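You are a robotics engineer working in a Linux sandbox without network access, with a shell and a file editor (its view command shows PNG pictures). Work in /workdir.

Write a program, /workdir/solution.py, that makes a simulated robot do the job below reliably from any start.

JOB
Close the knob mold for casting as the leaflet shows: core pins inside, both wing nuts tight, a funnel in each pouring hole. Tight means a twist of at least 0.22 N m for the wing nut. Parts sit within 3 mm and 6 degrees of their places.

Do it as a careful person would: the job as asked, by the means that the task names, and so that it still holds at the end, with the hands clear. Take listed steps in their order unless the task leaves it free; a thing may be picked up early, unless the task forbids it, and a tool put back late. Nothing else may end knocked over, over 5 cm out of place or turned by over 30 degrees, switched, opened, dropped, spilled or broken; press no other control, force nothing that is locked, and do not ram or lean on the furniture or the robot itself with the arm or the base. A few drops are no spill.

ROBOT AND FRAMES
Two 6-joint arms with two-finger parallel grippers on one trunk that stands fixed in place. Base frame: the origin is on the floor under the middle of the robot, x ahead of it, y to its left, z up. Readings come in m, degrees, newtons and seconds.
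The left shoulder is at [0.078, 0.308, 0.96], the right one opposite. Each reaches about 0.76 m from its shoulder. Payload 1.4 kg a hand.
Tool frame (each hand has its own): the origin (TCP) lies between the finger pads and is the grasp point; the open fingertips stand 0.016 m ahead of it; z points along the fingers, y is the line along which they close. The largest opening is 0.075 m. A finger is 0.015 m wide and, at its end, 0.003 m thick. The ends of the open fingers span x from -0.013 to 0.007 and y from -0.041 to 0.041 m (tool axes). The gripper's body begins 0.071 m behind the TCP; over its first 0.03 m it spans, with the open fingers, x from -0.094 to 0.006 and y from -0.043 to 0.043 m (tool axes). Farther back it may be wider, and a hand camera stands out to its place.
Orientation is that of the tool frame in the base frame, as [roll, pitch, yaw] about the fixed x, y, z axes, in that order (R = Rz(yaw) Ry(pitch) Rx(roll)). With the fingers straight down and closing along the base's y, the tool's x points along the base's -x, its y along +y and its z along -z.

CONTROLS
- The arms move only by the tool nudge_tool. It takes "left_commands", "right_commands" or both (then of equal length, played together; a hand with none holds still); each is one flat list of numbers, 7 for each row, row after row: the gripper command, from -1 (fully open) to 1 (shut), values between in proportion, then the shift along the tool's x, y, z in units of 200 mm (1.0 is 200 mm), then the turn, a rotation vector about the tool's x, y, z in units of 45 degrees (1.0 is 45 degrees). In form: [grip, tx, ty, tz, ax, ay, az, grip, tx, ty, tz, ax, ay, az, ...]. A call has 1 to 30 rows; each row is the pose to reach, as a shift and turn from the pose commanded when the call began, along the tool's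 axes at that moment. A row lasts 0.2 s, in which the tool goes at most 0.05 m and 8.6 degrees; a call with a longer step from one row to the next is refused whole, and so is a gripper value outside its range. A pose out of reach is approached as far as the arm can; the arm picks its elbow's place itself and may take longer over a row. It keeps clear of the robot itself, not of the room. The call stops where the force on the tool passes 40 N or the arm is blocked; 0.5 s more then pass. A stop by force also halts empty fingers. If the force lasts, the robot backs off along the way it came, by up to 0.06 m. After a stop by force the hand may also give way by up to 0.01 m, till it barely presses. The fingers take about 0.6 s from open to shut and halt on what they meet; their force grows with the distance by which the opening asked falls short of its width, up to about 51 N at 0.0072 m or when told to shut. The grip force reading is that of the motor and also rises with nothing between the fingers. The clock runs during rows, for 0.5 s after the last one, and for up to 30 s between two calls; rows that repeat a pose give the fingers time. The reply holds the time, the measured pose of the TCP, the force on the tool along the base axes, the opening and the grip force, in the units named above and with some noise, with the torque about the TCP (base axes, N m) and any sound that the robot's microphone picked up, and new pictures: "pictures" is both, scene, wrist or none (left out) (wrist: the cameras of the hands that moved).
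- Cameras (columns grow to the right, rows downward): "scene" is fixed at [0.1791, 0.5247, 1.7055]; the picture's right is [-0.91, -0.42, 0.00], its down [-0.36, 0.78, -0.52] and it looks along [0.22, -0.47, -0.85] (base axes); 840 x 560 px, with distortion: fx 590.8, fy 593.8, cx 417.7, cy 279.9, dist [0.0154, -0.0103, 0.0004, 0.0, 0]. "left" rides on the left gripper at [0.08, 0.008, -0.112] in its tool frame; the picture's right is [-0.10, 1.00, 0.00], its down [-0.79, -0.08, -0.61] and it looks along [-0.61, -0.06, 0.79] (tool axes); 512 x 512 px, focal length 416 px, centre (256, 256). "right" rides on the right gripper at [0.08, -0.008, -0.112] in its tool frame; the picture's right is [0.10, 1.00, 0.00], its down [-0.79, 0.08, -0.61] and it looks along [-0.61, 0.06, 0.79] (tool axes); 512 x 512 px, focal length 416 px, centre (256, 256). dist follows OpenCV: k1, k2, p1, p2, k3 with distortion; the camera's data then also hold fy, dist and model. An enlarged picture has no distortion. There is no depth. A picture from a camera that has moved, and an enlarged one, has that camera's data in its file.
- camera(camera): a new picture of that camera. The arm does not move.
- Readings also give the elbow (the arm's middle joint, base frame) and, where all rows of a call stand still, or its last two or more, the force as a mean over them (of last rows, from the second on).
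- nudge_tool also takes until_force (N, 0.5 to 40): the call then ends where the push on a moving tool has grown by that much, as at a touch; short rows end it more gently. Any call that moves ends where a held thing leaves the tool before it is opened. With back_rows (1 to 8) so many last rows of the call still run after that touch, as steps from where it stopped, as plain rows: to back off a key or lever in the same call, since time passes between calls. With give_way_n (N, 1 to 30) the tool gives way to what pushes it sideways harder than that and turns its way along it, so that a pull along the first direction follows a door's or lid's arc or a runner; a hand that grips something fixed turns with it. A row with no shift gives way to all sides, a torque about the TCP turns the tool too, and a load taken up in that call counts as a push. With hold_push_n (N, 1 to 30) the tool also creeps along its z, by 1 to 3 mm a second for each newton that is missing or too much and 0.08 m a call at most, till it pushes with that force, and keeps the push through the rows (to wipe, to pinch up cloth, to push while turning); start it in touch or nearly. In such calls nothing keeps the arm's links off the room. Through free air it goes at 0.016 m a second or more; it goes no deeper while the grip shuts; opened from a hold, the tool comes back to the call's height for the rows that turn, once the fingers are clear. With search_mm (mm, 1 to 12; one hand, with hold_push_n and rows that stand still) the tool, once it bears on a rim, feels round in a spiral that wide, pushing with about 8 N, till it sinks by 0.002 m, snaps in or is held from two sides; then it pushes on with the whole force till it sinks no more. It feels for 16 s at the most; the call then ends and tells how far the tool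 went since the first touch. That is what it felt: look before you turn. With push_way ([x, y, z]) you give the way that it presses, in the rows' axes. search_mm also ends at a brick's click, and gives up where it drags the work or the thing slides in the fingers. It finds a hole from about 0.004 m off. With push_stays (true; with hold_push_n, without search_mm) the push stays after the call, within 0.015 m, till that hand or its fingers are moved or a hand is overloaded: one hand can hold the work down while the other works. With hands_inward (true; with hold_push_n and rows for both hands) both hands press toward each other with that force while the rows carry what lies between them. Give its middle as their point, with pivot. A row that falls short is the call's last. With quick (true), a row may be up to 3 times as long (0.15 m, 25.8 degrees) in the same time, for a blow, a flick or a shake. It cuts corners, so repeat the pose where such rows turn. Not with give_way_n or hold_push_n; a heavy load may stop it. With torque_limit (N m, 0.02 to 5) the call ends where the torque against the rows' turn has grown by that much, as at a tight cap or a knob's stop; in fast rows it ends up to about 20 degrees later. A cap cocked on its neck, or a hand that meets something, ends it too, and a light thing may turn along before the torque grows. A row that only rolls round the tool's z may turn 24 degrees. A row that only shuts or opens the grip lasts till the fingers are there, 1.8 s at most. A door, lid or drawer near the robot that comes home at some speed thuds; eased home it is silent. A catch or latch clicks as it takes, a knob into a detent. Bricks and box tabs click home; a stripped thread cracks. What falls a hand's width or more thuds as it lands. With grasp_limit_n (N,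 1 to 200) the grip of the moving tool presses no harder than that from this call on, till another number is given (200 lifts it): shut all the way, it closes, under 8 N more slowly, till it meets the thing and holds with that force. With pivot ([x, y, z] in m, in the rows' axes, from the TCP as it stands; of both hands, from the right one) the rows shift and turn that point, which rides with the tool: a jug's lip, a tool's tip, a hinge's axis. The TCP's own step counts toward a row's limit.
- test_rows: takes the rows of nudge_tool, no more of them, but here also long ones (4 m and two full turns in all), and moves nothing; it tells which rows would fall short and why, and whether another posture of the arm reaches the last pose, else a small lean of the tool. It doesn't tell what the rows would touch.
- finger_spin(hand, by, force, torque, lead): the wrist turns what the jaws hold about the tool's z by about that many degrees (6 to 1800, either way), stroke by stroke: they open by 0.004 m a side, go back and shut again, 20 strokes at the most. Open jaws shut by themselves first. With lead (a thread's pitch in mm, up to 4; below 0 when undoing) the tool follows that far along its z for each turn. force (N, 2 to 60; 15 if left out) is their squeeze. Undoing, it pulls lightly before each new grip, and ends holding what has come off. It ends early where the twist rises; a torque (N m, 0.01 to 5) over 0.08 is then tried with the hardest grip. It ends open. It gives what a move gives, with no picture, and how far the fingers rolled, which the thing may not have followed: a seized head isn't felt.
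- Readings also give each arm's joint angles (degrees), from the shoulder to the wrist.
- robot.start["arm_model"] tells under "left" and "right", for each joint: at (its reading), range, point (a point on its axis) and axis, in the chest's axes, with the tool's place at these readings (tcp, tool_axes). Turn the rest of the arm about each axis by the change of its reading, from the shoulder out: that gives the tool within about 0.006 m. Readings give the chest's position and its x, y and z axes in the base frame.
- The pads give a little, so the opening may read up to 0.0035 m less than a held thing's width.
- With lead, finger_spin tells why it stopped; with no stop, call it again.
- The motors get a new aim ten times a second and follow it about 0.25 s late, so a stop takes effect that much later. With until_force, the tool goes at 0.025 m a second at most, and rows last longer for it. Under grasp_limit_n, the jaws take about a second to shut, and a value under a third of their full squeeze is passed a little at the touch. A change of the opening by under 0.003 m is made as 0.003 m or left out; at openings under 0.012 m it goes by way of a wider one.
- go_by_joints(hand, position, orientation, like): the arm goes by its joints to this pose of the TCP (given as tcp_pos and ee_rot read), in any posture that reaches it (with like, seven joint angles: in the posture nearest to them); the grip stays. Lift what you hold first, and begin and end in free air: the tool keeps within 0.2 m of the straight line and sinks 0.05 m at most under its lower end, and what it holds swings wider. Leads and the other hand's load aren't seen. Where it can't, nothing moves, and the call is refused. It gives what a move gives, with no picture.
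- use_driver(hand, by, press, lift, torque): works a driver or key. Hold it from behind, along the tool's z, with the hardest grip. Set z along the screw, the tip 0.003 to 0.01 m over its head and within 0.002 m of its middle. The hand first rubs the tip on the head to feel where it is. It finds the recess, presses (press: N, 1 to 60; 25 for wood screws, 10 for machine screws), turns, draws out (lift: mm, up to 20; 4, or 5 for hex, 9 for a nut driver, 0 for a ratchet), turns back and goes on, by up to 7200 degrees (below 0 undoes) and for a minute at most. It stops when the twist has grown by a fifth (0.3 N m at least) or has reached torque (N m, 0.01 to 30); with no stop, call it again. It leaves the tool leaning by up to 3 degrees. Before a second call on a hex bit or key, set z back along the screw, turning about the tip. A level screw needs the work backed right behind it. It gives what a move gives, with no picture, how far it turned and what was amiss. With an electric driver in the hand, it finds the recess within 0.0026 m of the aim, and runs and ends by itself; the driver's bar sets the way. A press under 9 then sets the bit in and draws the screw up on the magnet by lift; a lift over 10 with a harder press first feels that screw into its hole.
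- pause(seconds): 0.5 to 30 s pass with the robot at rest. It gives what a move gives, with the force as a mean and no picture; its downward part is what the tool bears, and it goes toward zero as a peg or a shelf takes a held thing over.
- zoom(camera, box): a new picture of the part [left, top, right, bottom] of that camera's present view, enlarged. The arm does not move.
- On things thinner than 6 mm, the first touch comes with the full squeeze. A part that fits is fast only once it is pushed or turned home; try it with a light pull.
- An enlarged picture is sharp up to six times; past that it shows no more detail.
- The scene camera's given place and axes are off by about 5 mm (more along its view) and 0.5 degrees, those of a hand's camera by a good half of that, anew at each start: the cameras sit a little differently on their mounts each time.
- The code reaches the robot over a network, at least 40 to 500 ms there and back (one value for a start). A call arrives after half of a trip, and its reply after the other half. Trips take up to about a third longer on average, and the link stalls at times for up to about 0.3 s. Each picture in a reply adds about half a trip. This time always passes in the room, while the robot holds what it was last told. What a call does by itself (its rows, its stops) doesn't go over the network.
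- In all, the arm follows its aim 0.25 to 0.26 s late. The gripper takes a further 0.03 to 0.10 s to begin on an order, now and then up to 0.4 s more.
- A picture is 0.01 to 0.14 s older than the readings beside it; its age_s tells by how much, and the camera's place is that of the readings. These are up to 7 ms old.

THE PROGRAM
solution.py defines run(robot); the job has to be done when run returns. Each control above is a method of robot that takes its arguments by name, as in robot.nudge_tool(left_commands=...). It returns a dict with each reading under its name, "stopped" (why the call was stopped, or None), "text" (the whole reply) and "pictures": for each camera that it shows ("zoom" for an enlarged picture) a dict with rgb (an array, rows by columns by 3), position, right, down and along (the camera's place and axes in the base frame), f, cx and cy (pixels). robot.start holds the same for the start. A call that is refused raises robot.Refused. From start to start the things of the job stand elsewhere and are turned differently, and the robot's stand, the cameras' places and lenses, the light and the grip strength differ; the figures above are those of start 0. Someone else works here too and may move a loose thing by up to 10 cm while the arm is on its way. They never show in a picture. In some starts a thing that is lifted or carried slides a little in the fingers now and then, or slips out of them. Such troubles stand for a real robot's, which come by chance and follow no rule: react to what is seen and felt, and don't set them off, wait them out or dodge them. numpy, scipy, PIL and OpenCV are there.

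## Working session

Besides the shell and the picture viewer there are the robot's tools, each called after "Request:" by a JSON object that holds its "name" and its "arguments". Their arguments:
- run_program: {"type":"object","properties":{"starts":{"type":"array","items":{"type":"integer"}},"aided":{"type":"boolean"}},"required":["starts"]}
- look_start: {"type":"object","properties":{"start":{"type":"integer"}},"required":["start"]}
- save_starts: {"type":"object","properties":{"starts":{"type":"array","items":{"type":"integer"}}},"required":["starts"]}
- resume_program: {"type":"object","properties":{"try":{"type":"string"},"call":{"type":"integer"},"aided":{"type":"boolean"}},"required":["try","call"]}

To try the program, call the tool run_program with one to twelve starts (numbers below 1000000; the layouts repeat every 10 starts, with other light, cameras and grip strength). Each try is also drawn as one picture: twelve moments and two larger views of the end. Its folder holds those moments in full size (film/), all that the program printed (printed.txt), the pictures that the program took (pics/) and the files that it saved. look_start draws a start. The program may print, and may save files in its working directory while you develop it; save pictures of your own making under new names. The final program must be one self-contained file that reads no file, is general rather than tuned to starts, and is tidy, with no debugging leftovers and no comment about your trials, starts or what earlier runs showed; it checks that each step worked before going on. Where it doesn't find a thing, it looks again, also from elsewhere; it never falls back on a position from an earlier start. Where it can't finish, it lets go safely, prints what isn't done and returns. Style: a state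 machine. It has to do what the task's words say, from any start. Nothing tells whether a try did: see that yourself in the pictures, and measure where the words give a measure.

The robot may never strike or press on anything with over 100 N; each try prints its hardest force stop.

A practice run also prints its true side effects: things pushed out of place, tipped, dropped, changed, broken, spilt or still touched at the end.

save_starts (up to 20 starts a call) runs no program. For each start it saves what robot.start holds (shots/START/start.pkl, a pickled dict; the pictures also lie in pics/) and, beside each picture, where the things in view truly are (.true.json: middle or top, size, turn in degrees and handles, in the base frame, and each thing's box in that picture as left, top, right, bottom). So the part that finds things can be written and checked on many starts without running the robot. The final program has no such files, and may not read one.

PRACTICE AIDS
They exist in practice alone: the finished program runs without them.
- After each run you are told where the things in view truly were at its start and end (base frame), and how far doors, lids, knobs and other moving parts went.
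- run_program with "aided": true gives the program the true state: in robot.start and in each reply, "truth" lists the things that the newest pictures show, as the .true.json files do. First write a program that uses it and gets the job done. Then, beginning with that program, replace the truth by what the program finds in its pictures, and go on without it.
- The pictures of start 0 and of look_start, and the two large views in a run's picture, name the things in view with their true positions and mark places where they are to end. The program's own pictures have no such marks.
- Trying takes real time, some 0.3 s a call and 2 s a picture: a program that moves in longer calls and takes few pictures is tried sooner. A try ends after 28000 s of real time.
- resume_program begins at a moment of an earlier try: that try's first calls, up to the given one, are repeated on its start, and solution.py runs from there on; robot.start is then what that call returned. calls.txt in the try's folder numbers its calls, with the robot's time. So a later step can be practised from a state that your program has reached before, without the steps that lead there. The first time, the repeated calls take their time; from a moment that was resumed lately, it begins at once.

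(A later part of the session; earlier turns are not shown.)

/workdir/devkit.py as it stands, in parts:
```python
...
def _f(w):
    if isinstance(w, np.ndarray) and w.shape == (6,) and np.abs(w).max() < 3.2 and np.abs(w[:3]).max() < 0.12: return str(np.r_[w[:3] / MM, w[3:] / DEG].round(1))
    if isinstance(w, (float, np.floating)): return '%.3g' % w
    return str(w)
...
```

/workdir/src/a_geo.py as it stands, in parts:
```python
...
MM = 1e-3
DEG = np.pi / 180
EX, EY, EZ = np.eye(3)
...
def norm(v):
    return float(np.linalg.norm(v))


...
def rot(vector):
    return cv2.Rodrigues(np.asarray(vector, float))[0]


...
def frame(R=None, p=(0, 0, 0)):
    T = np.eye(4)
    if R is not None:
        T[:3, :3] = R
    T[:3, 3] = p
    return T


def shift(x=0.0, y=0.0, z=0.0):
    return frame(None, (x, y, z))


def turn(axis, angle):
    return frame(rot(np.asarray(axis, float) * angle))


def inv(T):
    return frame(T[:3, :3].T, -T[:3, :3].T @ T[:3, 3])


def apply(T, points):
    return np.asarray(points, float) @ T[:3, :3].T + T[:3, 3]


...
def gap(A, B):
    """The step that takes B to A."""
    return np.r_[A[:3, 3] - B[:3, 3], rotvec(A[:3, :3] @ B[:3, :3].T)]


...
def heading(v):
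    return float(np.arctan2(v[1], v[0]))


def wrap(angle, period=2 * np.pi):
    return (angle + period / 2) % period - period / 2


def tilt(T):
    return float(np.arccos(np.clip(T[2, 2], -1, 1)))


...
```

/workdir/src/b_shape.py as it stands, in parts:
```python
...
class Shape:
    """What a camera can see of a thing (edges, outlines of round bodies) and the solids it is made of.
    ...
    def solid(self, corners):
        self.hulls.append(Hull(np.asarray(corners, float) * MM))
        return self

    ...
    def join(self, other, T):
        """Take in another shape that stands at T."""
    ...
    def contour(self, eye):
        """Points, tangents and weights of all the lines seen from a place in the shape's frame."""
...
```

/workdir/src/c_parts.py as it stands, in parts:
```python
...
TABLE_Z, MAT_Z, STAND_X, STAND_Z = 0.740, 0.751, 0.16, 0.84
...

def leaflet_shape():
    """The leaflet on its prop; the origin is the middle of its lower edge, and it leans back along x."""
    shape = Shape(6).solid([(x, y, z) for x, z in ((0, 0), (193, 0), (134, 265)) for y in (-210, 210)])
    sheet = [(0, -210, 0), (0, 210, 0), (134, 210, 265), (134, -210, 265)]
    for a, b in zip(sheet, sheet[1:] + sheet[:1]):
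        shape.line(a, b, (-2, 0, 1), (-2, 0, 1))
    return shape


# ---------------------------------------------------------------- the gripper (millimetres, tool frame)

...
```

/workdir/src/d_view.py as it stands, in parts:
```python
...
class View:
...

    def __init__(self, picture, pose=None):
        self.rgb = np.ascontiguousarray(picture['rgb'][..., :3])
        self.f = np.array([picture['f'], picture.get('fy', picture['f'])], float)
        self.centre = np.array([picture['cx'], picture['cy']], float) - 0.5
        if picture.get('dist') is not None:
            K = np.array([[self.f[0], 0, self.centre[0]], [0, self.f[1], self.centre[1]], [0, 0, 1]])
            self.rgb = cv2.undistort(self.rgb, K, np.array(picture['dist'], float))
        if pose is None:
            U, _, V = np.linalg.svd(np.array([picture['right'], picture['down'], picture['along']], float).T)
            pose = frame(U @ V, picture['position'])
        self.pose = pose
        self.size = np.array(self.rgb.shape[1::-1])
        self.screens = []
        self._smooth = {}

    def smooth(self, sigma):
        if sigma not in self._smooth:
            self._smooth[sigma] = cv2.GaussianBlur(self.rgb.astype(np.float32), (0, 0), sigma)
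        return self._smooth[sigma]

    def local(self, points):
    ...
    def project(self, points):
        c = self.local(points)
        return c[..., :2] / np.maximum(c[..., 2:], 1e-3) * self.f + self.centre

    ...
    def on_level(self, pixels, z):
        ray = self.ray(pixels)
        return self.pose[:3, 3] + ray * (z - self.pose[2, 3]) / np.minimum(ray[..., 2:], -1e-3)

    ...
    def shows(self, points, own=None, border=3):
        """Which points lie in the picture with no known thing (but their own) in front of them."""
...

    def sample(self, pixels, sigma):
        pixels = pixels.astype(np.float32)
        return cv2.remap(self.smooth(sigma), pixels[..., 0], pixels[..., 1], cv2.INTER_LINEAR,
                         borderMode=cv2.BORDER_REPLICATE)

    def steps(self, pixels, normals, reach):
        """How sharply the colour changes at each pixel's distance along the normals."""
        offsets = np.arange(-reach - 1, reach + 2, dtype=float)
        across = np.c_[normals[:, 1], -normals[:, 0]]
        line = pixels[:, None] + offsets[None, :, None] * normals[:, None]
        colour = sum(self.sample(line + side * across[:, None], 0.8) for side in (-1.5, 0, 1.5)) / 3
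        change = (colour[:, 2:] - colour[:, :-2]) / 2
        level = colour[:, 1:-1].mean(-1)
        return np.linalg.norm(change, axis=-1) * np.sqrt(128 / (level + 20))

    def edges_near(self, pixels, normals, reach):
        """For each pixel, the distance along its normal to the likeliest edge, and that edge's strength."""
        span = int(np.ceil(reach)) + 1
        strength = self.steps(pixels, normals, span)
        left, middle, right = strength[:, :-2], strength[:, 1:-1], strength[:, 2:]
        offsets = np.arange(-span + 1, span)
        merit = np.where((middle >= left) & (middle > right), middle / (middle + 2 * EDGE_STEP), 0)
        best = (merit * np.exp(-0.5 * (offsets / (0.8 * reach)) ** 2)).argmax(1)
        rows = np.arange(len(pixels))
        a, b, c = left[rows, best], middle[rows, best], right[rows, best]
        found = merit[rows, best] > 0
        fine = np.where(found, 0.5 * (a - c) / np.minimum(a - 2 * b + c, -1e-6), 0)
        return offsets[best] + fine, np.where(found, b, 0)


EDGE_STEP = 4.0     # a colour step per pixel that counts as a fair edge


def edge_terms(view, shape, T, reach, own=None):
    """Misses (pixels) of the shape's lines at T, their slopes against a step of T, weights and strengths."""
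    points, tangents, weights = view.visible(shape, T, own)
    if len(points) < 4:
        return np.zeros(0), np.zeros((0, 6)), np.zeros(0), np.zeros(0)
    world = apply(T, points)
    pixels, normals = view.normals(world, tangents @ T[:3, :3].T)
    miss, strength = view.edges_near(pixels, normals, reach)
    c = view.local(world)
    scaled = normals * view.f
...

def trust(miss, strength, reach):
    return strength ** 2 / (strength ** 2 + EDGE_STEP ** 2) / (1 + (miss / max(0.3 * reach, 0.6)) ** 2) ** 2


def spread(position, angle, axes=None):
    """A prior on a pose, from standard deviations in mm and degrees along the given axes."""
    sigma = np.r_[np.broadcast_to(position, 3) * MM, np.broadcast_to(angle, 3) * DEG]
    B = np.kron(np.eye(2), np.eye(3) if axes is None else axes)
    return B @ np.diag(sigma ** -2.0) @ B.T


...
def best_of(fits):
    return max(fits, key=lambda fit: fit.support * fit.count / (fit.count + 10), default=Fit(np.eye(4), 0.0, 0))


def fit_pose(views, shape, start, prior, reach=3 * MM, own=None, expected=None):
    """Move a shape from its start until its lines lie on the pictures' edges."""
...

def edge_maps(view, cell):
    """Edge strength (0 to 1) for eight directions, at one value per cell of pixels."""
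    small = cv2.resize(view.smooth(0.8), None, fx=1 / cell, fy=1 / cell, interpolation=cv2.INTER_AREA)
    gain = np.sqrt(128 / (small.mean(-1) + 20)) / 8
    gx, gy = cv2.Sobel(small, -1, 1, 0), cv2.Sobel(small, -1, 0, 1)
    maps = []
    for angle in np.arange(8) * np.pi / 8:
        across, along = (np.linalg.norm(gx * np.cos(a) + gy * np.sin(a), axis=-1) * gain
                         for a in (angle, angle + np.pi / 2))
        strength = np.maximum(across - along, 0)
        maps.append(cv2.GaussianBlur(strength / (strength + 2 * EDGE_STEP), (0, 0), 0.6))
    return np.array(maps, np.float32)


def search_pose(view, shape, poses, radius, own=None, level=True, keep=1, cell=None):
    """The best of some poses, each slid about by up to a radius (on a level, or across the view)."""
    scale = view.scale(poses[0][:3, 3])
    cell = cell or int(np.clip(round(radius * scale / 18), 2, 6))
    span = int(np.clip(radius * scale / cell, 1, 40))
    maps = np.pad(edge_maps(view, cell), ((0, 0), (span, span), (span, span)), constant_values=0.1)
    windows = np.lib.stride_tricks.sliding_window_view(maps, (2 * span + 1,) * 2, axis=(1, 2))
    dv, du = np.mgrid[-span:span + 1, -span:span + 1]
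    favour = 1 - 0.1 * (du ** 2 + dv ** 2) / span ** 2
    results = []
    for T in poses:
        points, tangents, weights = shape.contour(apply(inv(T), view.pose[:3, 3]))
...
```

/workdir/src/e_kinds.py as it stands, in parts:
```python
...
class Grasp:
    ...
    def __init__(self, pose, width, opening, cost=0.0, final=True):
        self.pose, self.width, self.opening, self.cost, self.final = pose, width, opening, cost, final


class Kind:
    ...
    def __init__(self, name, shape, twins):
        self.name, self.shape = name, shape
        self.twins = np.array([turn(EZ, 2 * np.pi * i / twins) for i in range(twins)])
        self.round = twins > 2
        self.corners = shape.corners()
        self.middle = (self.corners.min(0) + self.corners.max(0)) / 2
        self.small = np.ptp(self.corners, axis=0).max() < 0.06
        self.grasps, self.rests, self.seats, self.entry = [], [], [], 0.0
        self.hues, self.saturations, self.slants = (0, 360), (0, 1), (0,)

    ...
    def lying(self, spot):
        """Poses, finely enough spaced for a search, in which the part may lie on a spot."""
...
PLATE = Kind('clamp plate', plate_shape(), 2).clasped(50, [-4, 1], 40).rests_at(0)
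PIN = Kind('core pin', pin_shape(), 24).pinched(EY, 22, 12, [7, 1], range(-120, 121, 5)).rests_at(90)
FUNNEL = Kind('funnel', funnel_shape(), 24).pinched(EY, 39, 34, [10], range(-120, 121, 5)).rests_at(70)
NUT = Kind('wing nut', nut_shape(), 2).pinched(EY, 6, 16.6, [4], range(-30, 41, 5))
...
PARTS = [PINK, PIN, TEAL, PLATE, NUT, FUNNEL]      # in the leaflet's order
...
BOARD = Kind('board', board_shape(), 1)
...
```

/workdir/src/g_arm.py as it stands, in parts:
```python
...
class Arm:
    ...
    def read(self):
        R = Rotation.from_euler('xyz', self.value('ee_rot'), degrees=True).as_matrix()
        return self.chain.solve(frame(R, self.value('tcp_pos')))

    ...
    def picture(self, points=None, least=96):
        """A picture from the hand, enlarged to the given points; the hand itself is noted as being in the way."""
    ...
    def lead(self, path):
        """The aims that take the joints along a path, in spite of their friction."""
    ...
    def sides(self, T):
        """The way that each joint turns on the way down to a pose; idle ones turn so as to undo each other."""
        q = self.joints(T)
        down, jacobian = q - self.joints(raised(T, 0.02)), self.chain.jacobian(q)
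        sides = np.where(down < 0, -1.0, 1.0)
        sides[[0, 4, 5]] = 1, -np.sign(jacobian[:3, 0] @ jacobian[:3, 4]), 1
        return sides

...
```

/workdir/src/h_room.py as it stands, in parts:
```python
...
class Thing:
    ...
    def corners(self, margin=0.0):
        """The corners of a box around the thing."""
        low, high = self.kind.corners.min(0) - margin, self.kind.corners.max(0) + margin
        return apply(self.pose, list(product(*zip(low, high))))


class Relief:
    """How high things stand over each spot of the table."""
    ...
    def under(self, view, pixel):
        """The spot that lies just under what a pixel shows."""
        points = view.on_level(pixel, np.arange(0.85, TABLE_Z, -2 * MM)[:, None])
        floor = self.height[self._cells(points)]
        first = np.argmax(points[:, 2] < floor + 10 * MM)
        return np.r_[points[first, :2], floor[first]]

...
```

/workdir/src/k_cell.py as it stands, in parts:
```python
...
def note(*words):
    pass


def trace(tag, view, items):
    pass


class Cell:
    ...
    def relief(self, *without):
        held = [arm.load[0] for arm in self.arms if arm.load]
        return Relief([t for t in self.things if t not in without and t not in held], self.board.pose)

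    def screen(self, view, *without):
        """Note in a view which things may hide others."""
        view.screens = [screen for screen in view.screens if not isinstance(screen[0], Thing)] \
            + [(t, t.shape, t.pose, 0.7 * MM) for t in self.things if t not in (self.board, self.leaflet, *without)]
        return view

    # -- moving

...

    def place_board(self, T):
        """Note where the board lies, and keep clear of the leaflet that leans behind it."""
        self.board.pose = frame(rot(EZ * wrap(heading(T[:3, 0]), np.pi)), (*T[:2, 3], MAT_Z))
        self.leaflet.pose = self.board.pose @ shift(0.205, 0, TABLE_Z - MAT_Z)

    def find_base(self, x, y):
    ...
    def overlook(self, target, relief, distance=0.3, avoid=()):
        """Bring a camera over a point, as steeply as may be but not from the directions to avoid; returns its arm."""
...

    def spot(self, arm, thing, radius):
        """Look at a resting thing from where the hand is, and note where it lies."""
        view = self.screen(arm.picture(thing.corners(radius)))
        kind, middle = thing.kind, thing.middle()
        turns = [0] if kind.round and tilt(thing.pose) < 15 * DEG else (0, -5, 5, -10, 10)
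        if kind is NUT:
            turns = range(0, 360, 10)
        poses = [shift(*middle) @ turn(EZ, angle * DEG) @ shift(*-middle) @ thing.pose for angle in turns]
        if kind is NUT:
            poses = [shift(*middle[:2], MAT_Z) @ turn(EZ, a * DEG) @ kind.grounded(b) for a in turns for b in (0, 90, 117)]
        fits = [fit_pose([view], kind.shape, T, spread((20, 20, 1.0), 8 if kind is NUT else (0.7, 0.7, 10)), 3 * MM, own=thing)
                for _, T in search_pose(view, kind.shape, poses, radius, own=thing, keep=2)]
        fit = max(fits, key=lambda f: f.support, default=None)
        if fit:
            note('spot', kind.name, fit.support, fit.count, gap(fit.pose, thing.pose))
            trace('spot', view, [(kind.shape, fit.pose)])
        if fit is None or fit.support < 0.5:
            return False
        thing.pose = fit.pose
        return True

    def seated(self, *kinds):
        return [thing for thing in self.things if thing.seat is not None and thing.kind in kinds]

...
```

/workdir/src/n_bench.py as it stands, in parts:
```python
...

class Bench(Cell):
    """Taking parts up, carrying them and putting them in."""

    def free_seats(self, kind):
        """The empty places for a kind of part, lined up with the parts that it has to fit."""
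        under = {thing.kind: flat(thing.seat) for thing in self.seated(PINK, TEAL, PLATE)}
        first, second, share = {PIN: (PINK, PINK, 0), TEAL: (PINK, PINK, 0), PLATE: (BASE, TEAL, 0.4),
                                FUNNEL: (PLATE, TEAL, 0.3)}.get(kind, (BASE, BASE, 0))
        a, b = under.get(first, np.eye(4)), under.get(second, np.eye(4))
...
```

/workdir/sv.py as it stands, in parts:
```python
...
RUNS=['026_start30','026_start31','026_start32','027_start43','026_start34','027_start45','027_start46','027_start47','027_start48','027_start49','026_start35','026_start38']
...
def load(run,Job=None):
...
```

View /workdir/v/a.png

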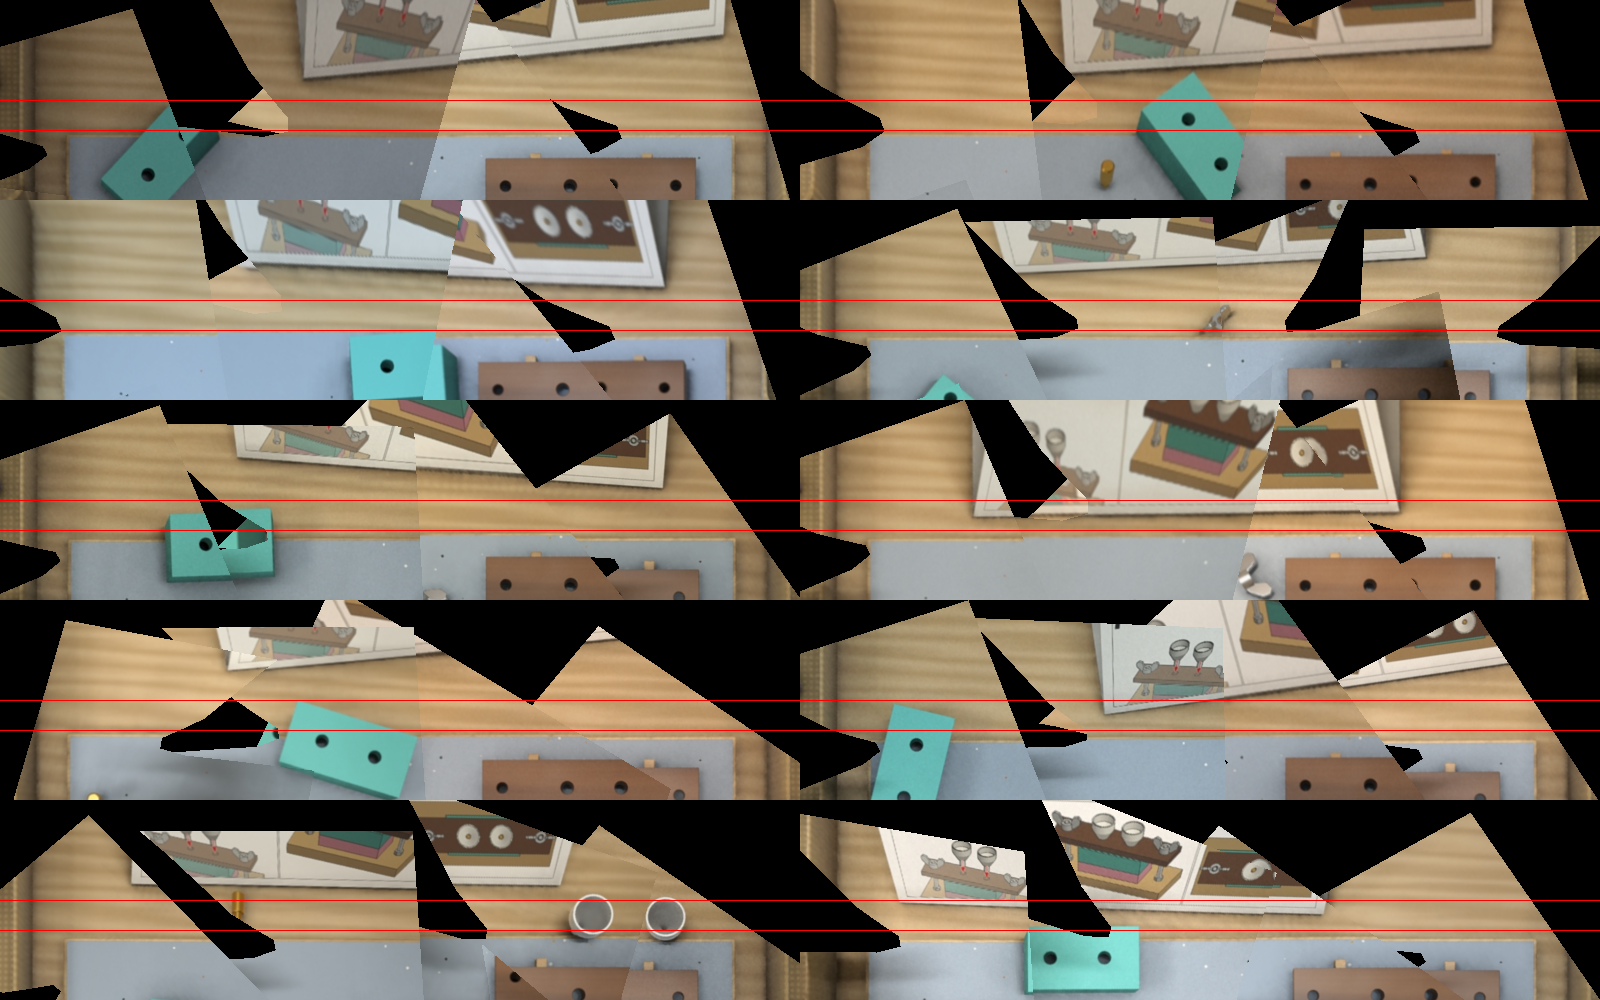

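```bash
cd /workdir
python3 - <<'E'
import re
s=open('src/k_cell.py').read()
# spot moves to the finder
a=s.index('    def spot(self, arm, thing, radius):'); b=s.index('    def seated(self')
s=s[:a]+s[b:]
s=s.replace('''    def place_board(self, T):
        """Note where the board lies, and keep clear of the leaflet that leans behind it."""
        self.board.pose = frame(rot(EZ * wrap(heading(T[:3, 0]), np.pi)), (*T[:2, 3], MAT_Z))
        self.leaflet.pose = self.board.pose @ shift(0.205, 0, TABLE_Z - MAT_Z)
''','''    def place_board(self, T):
        """Note where the board lies; till it is measured, the leaflet is taken to lean right behind it."""
        self.board.pose = frame(rot(EZ * wrap(heading(T[:3, 0]), np.pi)), (*T[:2, 3], MAT_Z))
        self.leaflet.pose = self.board.pose @ shift(0.18, 0, TABLE_Z - MAT_Z)
''')
s=s.replace('''        held = [arm.load[0] for arm in self.arms if arm.load]
        return Relief([t for t in self.things if t not in without and t not in held], self.board.pose)
''','''        held = [arm.load[0] for arm in self.arms if arm.load]
        relief = Relief([t for t in self.things if t not in without and t not in held], self.board.pose)
        if self.missing():
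            relief.floor(MAT_Z + 0.05)
        return relief

    def missing(self):
        """The kinds of which a part is still to be found."""
        return [kind for kind in PARTS if sum(thing.kind is kind for thing in self.things) < len(kind.seats)]
''')
open('src/k_cell.py','w').write(s)
s=open('src/c_parts.py').read()
a=s.index('def leaflet_shape'); b=s.index('# ---------------------------------------------------------------- the gripper')
s=s[:a]+'''def leaflet_shape():
    """The leaflet on its prop, with some room at its sides; the origin is the middle of its lower edge."""
    return Shape().solid([(x, y, z) for x, z in ((0, 0), (193, 0), (134, 265)) for y in (-235, 235)])


'''+s[b:]
open('src/c_parts.py','w').write(s)
s=open('src/d_view.py').read()
s=s.replace('''        self._smooth = {}

    def smooth(self, sigma):
        if sigma not in self._smooth:
            self._smooth[sigma] = cv2.GaussianBlur(self.rgb.astype(np.float32), (0, 0), sigma)
        return self._smooth[sigma]
''','''        self.smooth = cv2.GaussianBlur(self.rgb.astype(np.float32), (0, 0), 0.8)
        self._maps = {}
''')
s=s.replace('''    def sample(self, pixels, sigma):
        pixels = pixels.astype(np.float32)
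        return cv2.remap(self.smooth(sigma), pixels[..., 0], pixels[..., 1], cv2.INTER_LINEAR,
                         borderMode=cv2.BORDER_REPLICATE)
''','''    def sample(self, pixels):
        pixels = pixels.astype(np.float32)
        return cv2.remap(self.smooth, pixels[..., 0], pixels[..., 1], cv2.INTER_LINEAR, borderMode=cv2.BORDER_REPLICATE)
''')
s=s.replace("self.sample(line + side * across[:, None], 0.8)","self.sample(line + side * across[:, None])")
a=s.index('def edge_maps(view, cell):'); b=s.index('def search_pose')
s=s[:a]+s[b:]
s=s.replace('''        return offsets[best] + fine, np.where(found, b, 0)

''','''        return offsets[best] + fine, np.where(found, b, 0)

    def edge_maps(self, cell):
        """Edge strength (0 to 1) for eight directions, at one value per cell of pixels."""
        if cell not in self._maps:
            small = cv2.resize(self.smooth, None, fx=1 / cell, fy=1 / cell, interpolation=cv2.INTER_AREA)
            gain = np.sqrt(128 / (small.mean(-1) + 20)) / 8
            gx, gy = cv2.Sobel(small, -1, 1, 0), cv2.Sobel(small, -1, 0, 1)
            across = np.float32([np.linalg.norm(gx * np.cos(a) + gy * np.sin(a), axis=-1) * gain
                                 for a in np.arange(8) * np.pi / 8])
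            strength = np.maximum(across - np.roll(across, 4, 0), 0)
            self._maps[cell] = np.array([cv2.GaussianBlur(s / (s + 2 * EDGE_STEP), (0, 0), 0.6) for s in strength])
        return self._maps[cell]

''')
s=s.replace("edge_maps(view, cell)","view.edge_maps(cell)")
a=s.index('def trust('); b=s.index('def spread(')
s=s[:a]+s[b:]
s=s.replace("own=None, level=True, keep=1, cell=None):","own=None, level=True, keep=1):").replace("cell = cell or int(","cell = int(")
s=s.replace('''        if picture.get('dist') is not None:
            K = np.array([[self.f[0], 0, self.centre[0]], [0, self.f[1], self.centre[1]], [0, 0, 1]])
            self.rgb = cv2.undistort(self.rgb, K, np.array(picture['dist'], float))
        if pose is None:
            U, _, V = np.linalg.svd(np.array([picture['right'], picture['down'], picture['along']], float).T)
            pose = frame(U @ V, picture['position'])
''','''        if picture.get('dist') is not None:
            K = np.array([[self.f[0], 0, self.centre[0]], [0, self.f[1], self.centre[1]], [0, 0, 1]])
            self.rgb = cv2.undistort(self.rgb, K, np.array(picture['dist'], float))
''').replace("def __init__(self, picture, pose=None):","def __init__(self, picture, pose):")
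open('src/d_view.py','w').write(s)
E
cat > src/l_find.py <<'E'


# ---------------------------------------------------------------- finding the parts

def peaks(merit, least, apart, most):
    """The pixels of the highest peaks of a map."""
    merit, found = merit.copy(), []
    while len(found) < most and merit.max() > least:
        v, u = np.unravel_index(merit.argmax(), merit.shape)
        found.append(np.array([u, v], float))
        cv2.circle(merit, (int(u), int(v)), int(apart), 0, -1)
    return found


def recognise(view, kind, poses, radius, own=None):
    """The best fit of a resting part that has about one of the poses."""
    fits = []
    for _, T in search_pose(view, kind.shape, poses, radius, own, keep=3):
        slant = 2 if not kind.small else 0.7 if kind.round and abs(T[2, 2]) > 0.97 else 8
        fits.append(fit_pose([view], kind.shape, T, spread((20, 20, 2 if kind.small else 4), (slant, slant, 10)), 4 * MM, own))
    return best_of(fits)


def share_seen(view, kind, fit):
    return fit.count and fit.count / len(kind.shape.contour(apply(inv(fit.pose), view.pose[:3, 3]))[0])


class Finder(Cell):
    """Searches the board and the table round it."""

    AREA = (0.215, 0.39)

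    def survey(self):
        """Look over the board: where it lies, where the leaflet stands and where the large parts are."""
        views, relief = [], self.relief()
        relief.floor(0.84)
        for x, y in ((-1, -3), (1, -3), (1, -1), (-1, -1), (-1, 1), (1, 1), (1, 3), (-1, 3)):
            arm = self.overlook(apply(self.board.pose, (0.09 * x, 0.09 * y, 0)), relief)
            if arm:
                views.append(self.screen(arm.picture()))
        self.study(views)

    def study(self, views):
        fit = fit_pose(views, BOARD.shape, self.board.pose, spread((10, 10, 1), (0.2, 0.2, 2)), 12 * MM)
        if fit.support > 0.4:
            self.place_board(fit.pose)
        self.find_leaflet(views)
        self.find_blocks(views)

    def find_leaflet(self, views):
        """The leaflet's lower edge is the line at which the table's colour gives way to pale paper."""
        table = self.board.pose @ shift(z=TABLE_Z - MAT_Z)
        grid = np.stack(np.mgrid[0.12:0.32:0.002, -0.4:0.4:0.005, :1], -1)[:, :, 0]
        points, steps = apply(table, grid), []
        for view in views:
            colour = cv2.cvtColor(view.sample(view.project(points)), cv2.COLOR_RGB2HSV)[..., 1]
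            seen = view.shows(points.reshape(-1, 3)).reshape(colour.shape) & (grid[..., 0] > 0.168)
            steps.append(np.where(seen & np.roll(seen, 4, 0), np.roll(colour, 4, 0) - colour, 0))
        step = np.sum(steps, 0) / np.maximum(np.count_nonzero(steps, 0), 1)
        x, y, yaw = np.mgrid[0.176:0.27:0.002, -0.15:0.151:0.01, -12:12.1:1].reshape(3, -1, 1)
        along = np.linspace(-0.21, 0.21, 43)
        merit = ndimage.map_coordinates(step, [(x + 0.004 - along * np.sin(yaw * DEG) - 0.12) / 0.002,
                                               (y + along * np.cos(yaw * DEG) + 0.4) / 0.005], order=1).mean(1)
        best = merit.argmax()
        note('leaflet', merit[best], x[best, 0], y[best, 0], yaw[best, 0])
        if merit[best] > 0.05:
            self.leaflet.pose = table @ shift(x[best, 0], y[best, 0]) @ turn(EZ, yaw[best, 0] * DEG)

    def unexplained(self, view, on_things=False):
        """The pixels that show the table's working area, or what lies on it, and nothing that is known."""
        pixels = np.stack(np.meshgrid(*(np.arange(2, n, 4) for n in view.size)), -1).reshape(-1, 2)
        points = view.on_level(pixels, MAT_Z + 2 * MM)
        kept = view.screens
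        view.screens = [screen for screen in kept if not on_things or not isinstance(screen[0], Thing)] \
            + [(t, t.shape, t.pose, 0.0) for t in (self.leaflet, self.board)[:1 if on_things else 2]]
        free = (np.abs(apply(inv(self.board.pose), points)[:, :2]) < self.AREA).all(1) & view.shows(points, border=0)
        view.screens = kept
        free = cv2.erode(np.uint8(free.reshape(view.size[::-1] // 4)), np.ones((5, 5), np.uint8))
        return cv2.resize(free, tuple(view.size), interpolation=cv2.INTER_NEAREST)

    def find_blocks(self, views, on_things=False):
        """Find the missing large parts by their colours and outlines."""
        relief = self.relief()
        for kind in (kind for kind in self.missing() if not kind.small):
            leads = []
            for view in views:
                scale = view.scale(view.on_level(view.centre, MAT_Z))
                tinted = np.float32(kind.tinted(view.smooth) * self.unexplained(self.screen(view), on_things))
                merit = cv2.GaussianBlur(tinted, (0, 0), 0.02 * scale)
                leads += [(merit[int(v), int(u)], view, (u, v)) for u, v in peaks(merit, 0.3, 0.06 * scale, 3)]
            best = 0, None
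            for _, view, pixel in sorted(leads, key=lambda lead: -lead[0]):
                fit = recognise(view, kind, kind.lying(relief.under(view, pixel)), 0.07 if kind is PLATE else 0.04)
                seen = share_seen(view, kind, fit)
                note('block', kind.name, fit.support, seen)
                if fit.support > 0.75 and seen > 0.45 and fit.support * seen > best[0]:
                    best = fit.support * seen, fit.pose
                if best[0] > 0.7:
                    break
            if best[0]:
                self.things.append(Thing(kind, best[1]))

    def hints(self, view, on_things=False):
        """Pixels round which unexplained edges run in many directions, as they do at a small part."""
        size = 0.02 * view.scale(view.on_level(view.centre, MAT_Z))
        maps = np.maximum(view.edge_maps(1) - 0.2, 0) * self.unexplained(view, on_things)
        busy = np.sort([cv2.GaussianBlur(m, (0, 0), size / 3) for m in maps], axis=0)[:5].mean(0) * size
        return [(busy[int(p[1]), int(p[0])], p) for p in peaks(busy, 0.1, 1.25 * size, 8)]

    def examine(self, arm, spot, merit=0):
        """See in an enlarged picture whether a missing small part lies at a spot."""
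        view = self.screen(arm.picture(spot + 0.035 * np.array(list(product((-1, 1), (-1, 1), (0, 1))))))
        fits = {kind: recognise(view, kind, kind.lying(spot), 0.018) for kind in (FUNNEL, NUT, PIN) if kind in self.missing()}
        note('examine', (spot / MM).round().tolist(), merit, [(k.name[-3:], round(f.support, 2), f.count, round(share_seen(view, k, f), 1), round(tilt(f.pose) / DEG)) for k, f in fits.items()])
        trace('examine', view, [(k.shape, f.pose) for k, f in fits.items() if f.support > 0.5])
        for kind, fit in fits.items():
            found = Thing(kind, fit.pose)
            apart = all(norm(found.middle() - thing.middle()) > 0.018 for thing in self.things if thing.kind.small)
            if fit.support > kind.proof and share_seen(view, kind, fit) > 0.6 and apart:
                self.things.append(found)
                return

    def search(self, around=None, views=36):
        """Look for the missing parts, nearest a place first, and again from other sides."""
        spots = apply(self.board.pose, list(product(*(np.arange(0.015 - half, half, 0.02) for half in self.AREA), [0.01])))
        spots = spots[spots[:, 0] > STAND_X + 0.03]
        near = np.exp(-0.5 * (np.linalg.norm(spots[:, None] - spots, axis=-1) / 0.06) ** 2)
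        weight = np.ones(len(spots)) if around is None else np.exp(-np.linalg.norm((spots - around)[:, :2], axis=1) / 0.08)
        looks, eyes = np.zeros(len(spots)), []
        for _ in range(views):
            if not self.missing():
                break
            relief = self.relief()
            aim = (near @ (weight * 0.05 ** looks)).argmax()
            target, again = spots[aim], looks[aim]
            looks += 0.3 * near[aim]
            arm = self.overlook(target, relief, avoid=[eye for at, eye in eyes if norm(at - target) < 0.08])
            if arm is None:
                continue
            view = self.screen(arm.picture())
            trace('search', view, [])
            eyes.append((target, view.pose[:3, 3]))
            for on_things in (False, True)[:1 + (around is not None and norm((target - around)[:2]) < 0.1)]:
                self.find_blocks([view], on_things)
                for merit, pixel in self.hints(self.screen(view), on_things):
                    spot = relief.under(view, pixel)
                    fresh = looks[np.linalg.norm(spots - spot, axis=1).argmin()] < again + 1.1
                    if fresh and any(kind.small for kind in self.missing()) \
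                            and self.unexplained(self.screen(view), on_things)[int(pixel[1]), int(pixel[0])]:
                        self.examine(arm, spot, merit)
            looks += view.shows(spots, border=25)

    def spot(self, arm, thing, radius):
        """Look at a resting thing from where the hand is, and note where it lies."""
        view = self.screen(arm.picture(thing.corners(radius)))
        kind, middle = thing.kind, thing.middle()
        turns = [0] if kind.round and tilt(thing.pose) < 15 * DEG else (0, -5, 5, -10, 10)
        fit = recognise(view, kind, [shift(*middle) @ turn(EZ, angle * DEG) @ shift(*-middle) @ thing.pose for angle in turns], radius, thing)
        if fit.support < 0.8:
            floor = apply(thing.pose, kind.corners)[:, 2].min()
            fit = best_of([fit, recognise(view, kind, kind.lying((*middle[:2], floor)), radius, thing)])
        note('spot', kind.name, fit.support, fit.count, gap(fit.pose, thing.pose))
        trace('spot', view, [(kind.shape, fit.pose)])
        if fit.support > 0.5:
            thing.pose = fit.pose
        return fit.support > 0.5
E
sed -i 's/        self.hues, self.saturations, self.slants = (0, 360), (0, 1), (0,)/&\n        self.proof = 0.6/' src/e_kinds.py
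sed -i 's/^class Bench(Cell):/class Bench(Finder):/' src/n_bench.py
cat > t.py <<'E'
from sv import *
from multiprocessing import Pool
def one(run):
    out=[]; globals()['note']=lambda *w: out.append(' '.join(_f(x) for x in w))
    t0=time.time(); cell,views,true=load(run,Finder); cell.study([cell.screen(v) for v in views])
    s='%s %.0fs '%(run,time.time()-t0)+out[0]+' nblock %d '%(len(out)-1)
    for t in cell.things[3:]: s+=' %s %s'%(t.kind.name[:4],((t.middle()-[x for x in true if x.kind is t.kind][0].middle())/MM).round())
    rel=cell.relief(); H=[]
    for v in views:
        for m,p in cell.hints(cell.screen(v)):
            sp=rel.under(v,p); d=[norm((t.middle()-sp)[:2]) for t in true if t.kind.small]; H.append((np.argmin(d) if min(d)<0.03 else -1,m))
    s+='\n   true hints '+' '.join('%.2f'%max([m for i,m in H if i==j],default=0) for j in range(6))+' false '+' '.join('%.2f'%m for m in sorted([m for i,m in H if i<0])[::-1])
    return s
cv2.setNumThreads(1)
with Pool(2) as p:
    for s in p.imap(one,RUNS): print(s)
E
OMP_NUM_THREADS=1 python3 t.py
```

```text
multiprocessing.pool.RemoteTraceback: 
"""
Traceback (most recent call last):
  File "/workdir/t.py", line 6, in one
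    s='%s %.0fs '%(run,time.time()-t0)+out[0]+' nblock %d '%(len(out)-1)
                                       ~~~^^^
IndexError: list index out of range
"""

The above exception was the direct cause of the following exception:

Traceback (most recent call last):
  File "/workdir/t.py", line 16, in <module>
    for s in p.imap(one,RUNS): print(s)
             ~~~~~~^^^^^^^^^^
IndexError: list index out of range
```

```bash
cd /workdir; sed -i "s/globals()\['note'\]=/import dev; dev.note=/; s/_f(x)/sv._f(x)/; s/^from sv import \*/from sv import *\nimport sv/" t.py; OMP_NUM_THREADS=1 python3 t.py
```

```text
026_start30 5s leaflet 0.279 0.244 -0.12 6 nblock 4  pink [ 0. -5.  2.] teal [-8.  9. -2.] clam [ 6.  1. -2.]
   true hints 1.74 1.32 1.40 1.57 2.76 1.70 false 1.28 0.93 0.81 0.76 0.75 0.70 0.67 0.65 0.60 0.58 0.54 0.53 0.52 0.48 0.46 0.42 0.42 0.41 0.37 0.37 0.34 0.34 0.33 0.33 0.32 0.31 0.30 0.29 0.29 0.28 0.27 0.26 0.26 0.25 0.24 0.23 0.23 0.21 0.19 0.18 0.18 0.11
026_start31 7s leaflet 0.259 0.24 -0.09 4 nblock 14  pink [-1. -3.  1.] teal [-0.  4. -2.] clam [ 3.  2. -2.]
   true hints 1.40 1.39 2.13 1.88 1.75 2.08 false 1.23 0.99 0.83 0.77 0.67 0.66 0.61 0.60 0.56 0.46 0.43 0.43 0.42 0.41 0.40 0.39 0.38 0.35 0.34 0.31 0.30 0.30 0.30 0.28 0.26 0.22 0.22 0.22 0.20 0.17 0.17 0.17 0.15 0.13 0.12 0.11 0.11 0.11 0.10
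026_start32 5s leaflet 0.22 0.222 -0.06 -3 nblock 6  pink [ 1.  3. -1.] teal [-1. -1. -3.] clam [-4. -1. -7.]
   true hints 2.37 1.48 2.05 1.63 2.79 2.19 false 1.11 1.03 0.98 0.98 0.92 0.86 0.81 0.73 0.72 0.62 0.61 0.54 0.51 0.48 0.47 0.46 0.38 0.35 0.35 0.32 0.26 0.26 0.21 0.21 0.19 0.18 0.15 0.15 0.15 0.14 0.13 0.11 0.11
027_start43 4s leaflet 0.226 0.236 -0.01 2 nblock 5  pink [2. 4. 0.] teal [ 3.  1. -2.] clam [-5. -1. -2.]
   true hints 1.94 1.79 2.11 1.84 1.83 2.19 false 1.17 1.02 0.97 0.88 0.85 0.67 0.61 0.61 0.60 0.57 0.57 0.53 0.52 0.52 0.50 0.49 0.48 0.46 0.46 0.46 0.40 0.36 0.35 0.34 0.33 0.32 0.32 0.30 0.29 0.29 0.28 0.27 0.26 0.26 0.26 0.26 0.25 0.25 0.24 0.22 0.21 0.15 0.14 0.12
026_start34 8s leaflet 0.249 0.228 -0.05 -4 nblock 12  pink [-5.  3. -2.] teal [-3.  4. -3.] clam [ 0. -2. -1.]
   true hints 2.11 1.55 2.06 1.02 2.30 2.35 false 0.89 0.86 0.82 0.70 0.69 0.63 0.59 0.57 0.57 0.56 0.54 0.52 0.52 0.49 0.46 0.44 0.43 0.42 0.41 0.41 0.39 0.38 0.37 0.37 0.34 0.34 0.32 0.27 0.26 0.24 0.24 0.22 0.20 0.20 0.20 0.19 0.18 0.15
027_start45 5s leaflet 0.248 0.186 0.02 1 nblock 5  pink [-5. -3. -0.] teal [-10.  -1.  -3.] clam [ 2. -1. -3.]
   true hints 2.04 1.50 1.90 1.51 1.89 2.41 false 1.32 1.07 0.83 0.75 0.74 0.68 0.63 0.61 0.60 0.60 0.60 0.59 0.56 0.53 0.48 0.47 0.45 0.42 0.41 0.41 0.40 0.39 0.39 0.38 0.37 0.35 0.34 0.33 0.30 0.29 0.27 0.26 0.26 0.24 0.22 0.22 0.21 0.20 0.20 0.20 0.19 0.18 0.15 0.13
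027_start46 4s leaflet 0.15 0.244 -0.03 5 nblock 3  pink [1. 2. 1.] teal [-0. -1. -0.] clam [-1. -0. -0.]
   true hints 2.08 1.69 1.76 1.51 1.98 2.63 false 0.94 0.86 0.78 0.73 0.70 0.67 0.61 0.55 0.54 0.52 0.49 0.49 0.48 0.48 0.45 0.40 0.38 0.37 0.36 0.32 0.30 0.26 0.26 0.25 0.23 0.22 0.21 0.20 0.19 0.19 0.18 0.16 0.16 0.15 0.14 0.12
027_start47 6s leaflet 0.249 0.212 -0.1 7 nblock 8  pink [-15.  -7.  -0.] teal [-16.   8.  -4.] clam [ 5.  0. -2.]
   true hints 2.10 1.68 2.07 1.59 2.10 2.76 false 1.28 1.28 0.97 0.87 0.85 0.78 0.78 0.76 0.71 0.71 0.68 0.61 0.59 0.58 0.55 0.54 0.51 0.47 0.45 0.44 0.40 0.39 0.38 0.37 0.37 0.37 0.37 0.34 0.32 0.29 0.29 0.28 0.27 0.27 0.26 0.25 0.25 0.24 0.24 0.21
027_start48 7s leaflet 0.211 0.216 0.06 0 nblock 10  pink [-6.  4.  1.] teal [-4.  5. -1.] clam [-2. -3. -1.]
   true hints 0.89 2.08 1.92 1.59 2.55 3.06 false 0.78 0.66 0.66 0.63 0.62 0.59 0.47 0.47 0.45 0.45 0.45 0.44 0.43 0.41 0.40 0.38 0.37 0.37 0.35 0.34 0.34 0.32 0.32 0.31 0.29 0.29 0.28 0.28 0.27 0.27 0.27 0.25 0.25 0.24 0.24 0.22 0.19 0.19
027_start49 4s leaflet 0.217 0.194 0.09 -2 nblock 3  pink [-14.  -2.  -2.] teal [-4.  5. -4.] clam [ 3.  2. -0.]
   true hints 1.84 1.63 1.89 1.39 2.83 2.79 false 0.98 0.97 0.93 0.92 0.88 0.86 0.79 0.75 0.70 0.68 0.66 0.63 0.63 0.55 0.54 0.50 0.48 0.46 0.46 0.43 0.41 0.40 0.40 0.40 0.39 0.38 0.38 0.37 0.37 0.36 0.35 0.34 0.34 0.32 0.31 0.30 0.23
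026_start35 5s leaflet 0.227 0.186 0.04 0 nblock 5  pink [-5. -3. -1.] teal [-9.  1. -3.] clam [ 1.  1. -1.]
   true hints 2.10 1.22 2.09 1.60 1.68 2.47 false 1.07 0.83 0.79 0.73 0.61 0.60 0.59 0.56 0.53 0.53 0.51 0.51 0.45 0.44 0.42 0.41 0.39 0.39 0.36 0.35 0.34 0.33 0.33 0.33 0.32 0.31 0.31 0.30 0.30 0.30 0.29 0.29 0.28 0.28 0.27 0.27 0.23 0.23 0.23 0.22 0.20 0.19
026_start38 6s leaflet 0.194 0.218 0.06 0 nblock 8  pink [-5.  4.  1.] teal [-2.  7. -2.] clam [-4. -3. -3.]
   true hints 0.23 2.37 1.97 1.42 2.76 2.24 false 1.15 1.01 0.84 0.77 0.63 0.57 0.57 0.53 0.52 0.49 0.48 0.48 0.47 0.45 0.44 0.42 0.39 0.39 0.36 0.35 0.35 0.35 0.32 0.31 0.31 0.30 0.30 0.29 0.29 0.28 0.28 0.27 0.26 0.25 0.23 0.23 0.23 0.22 0.22
```

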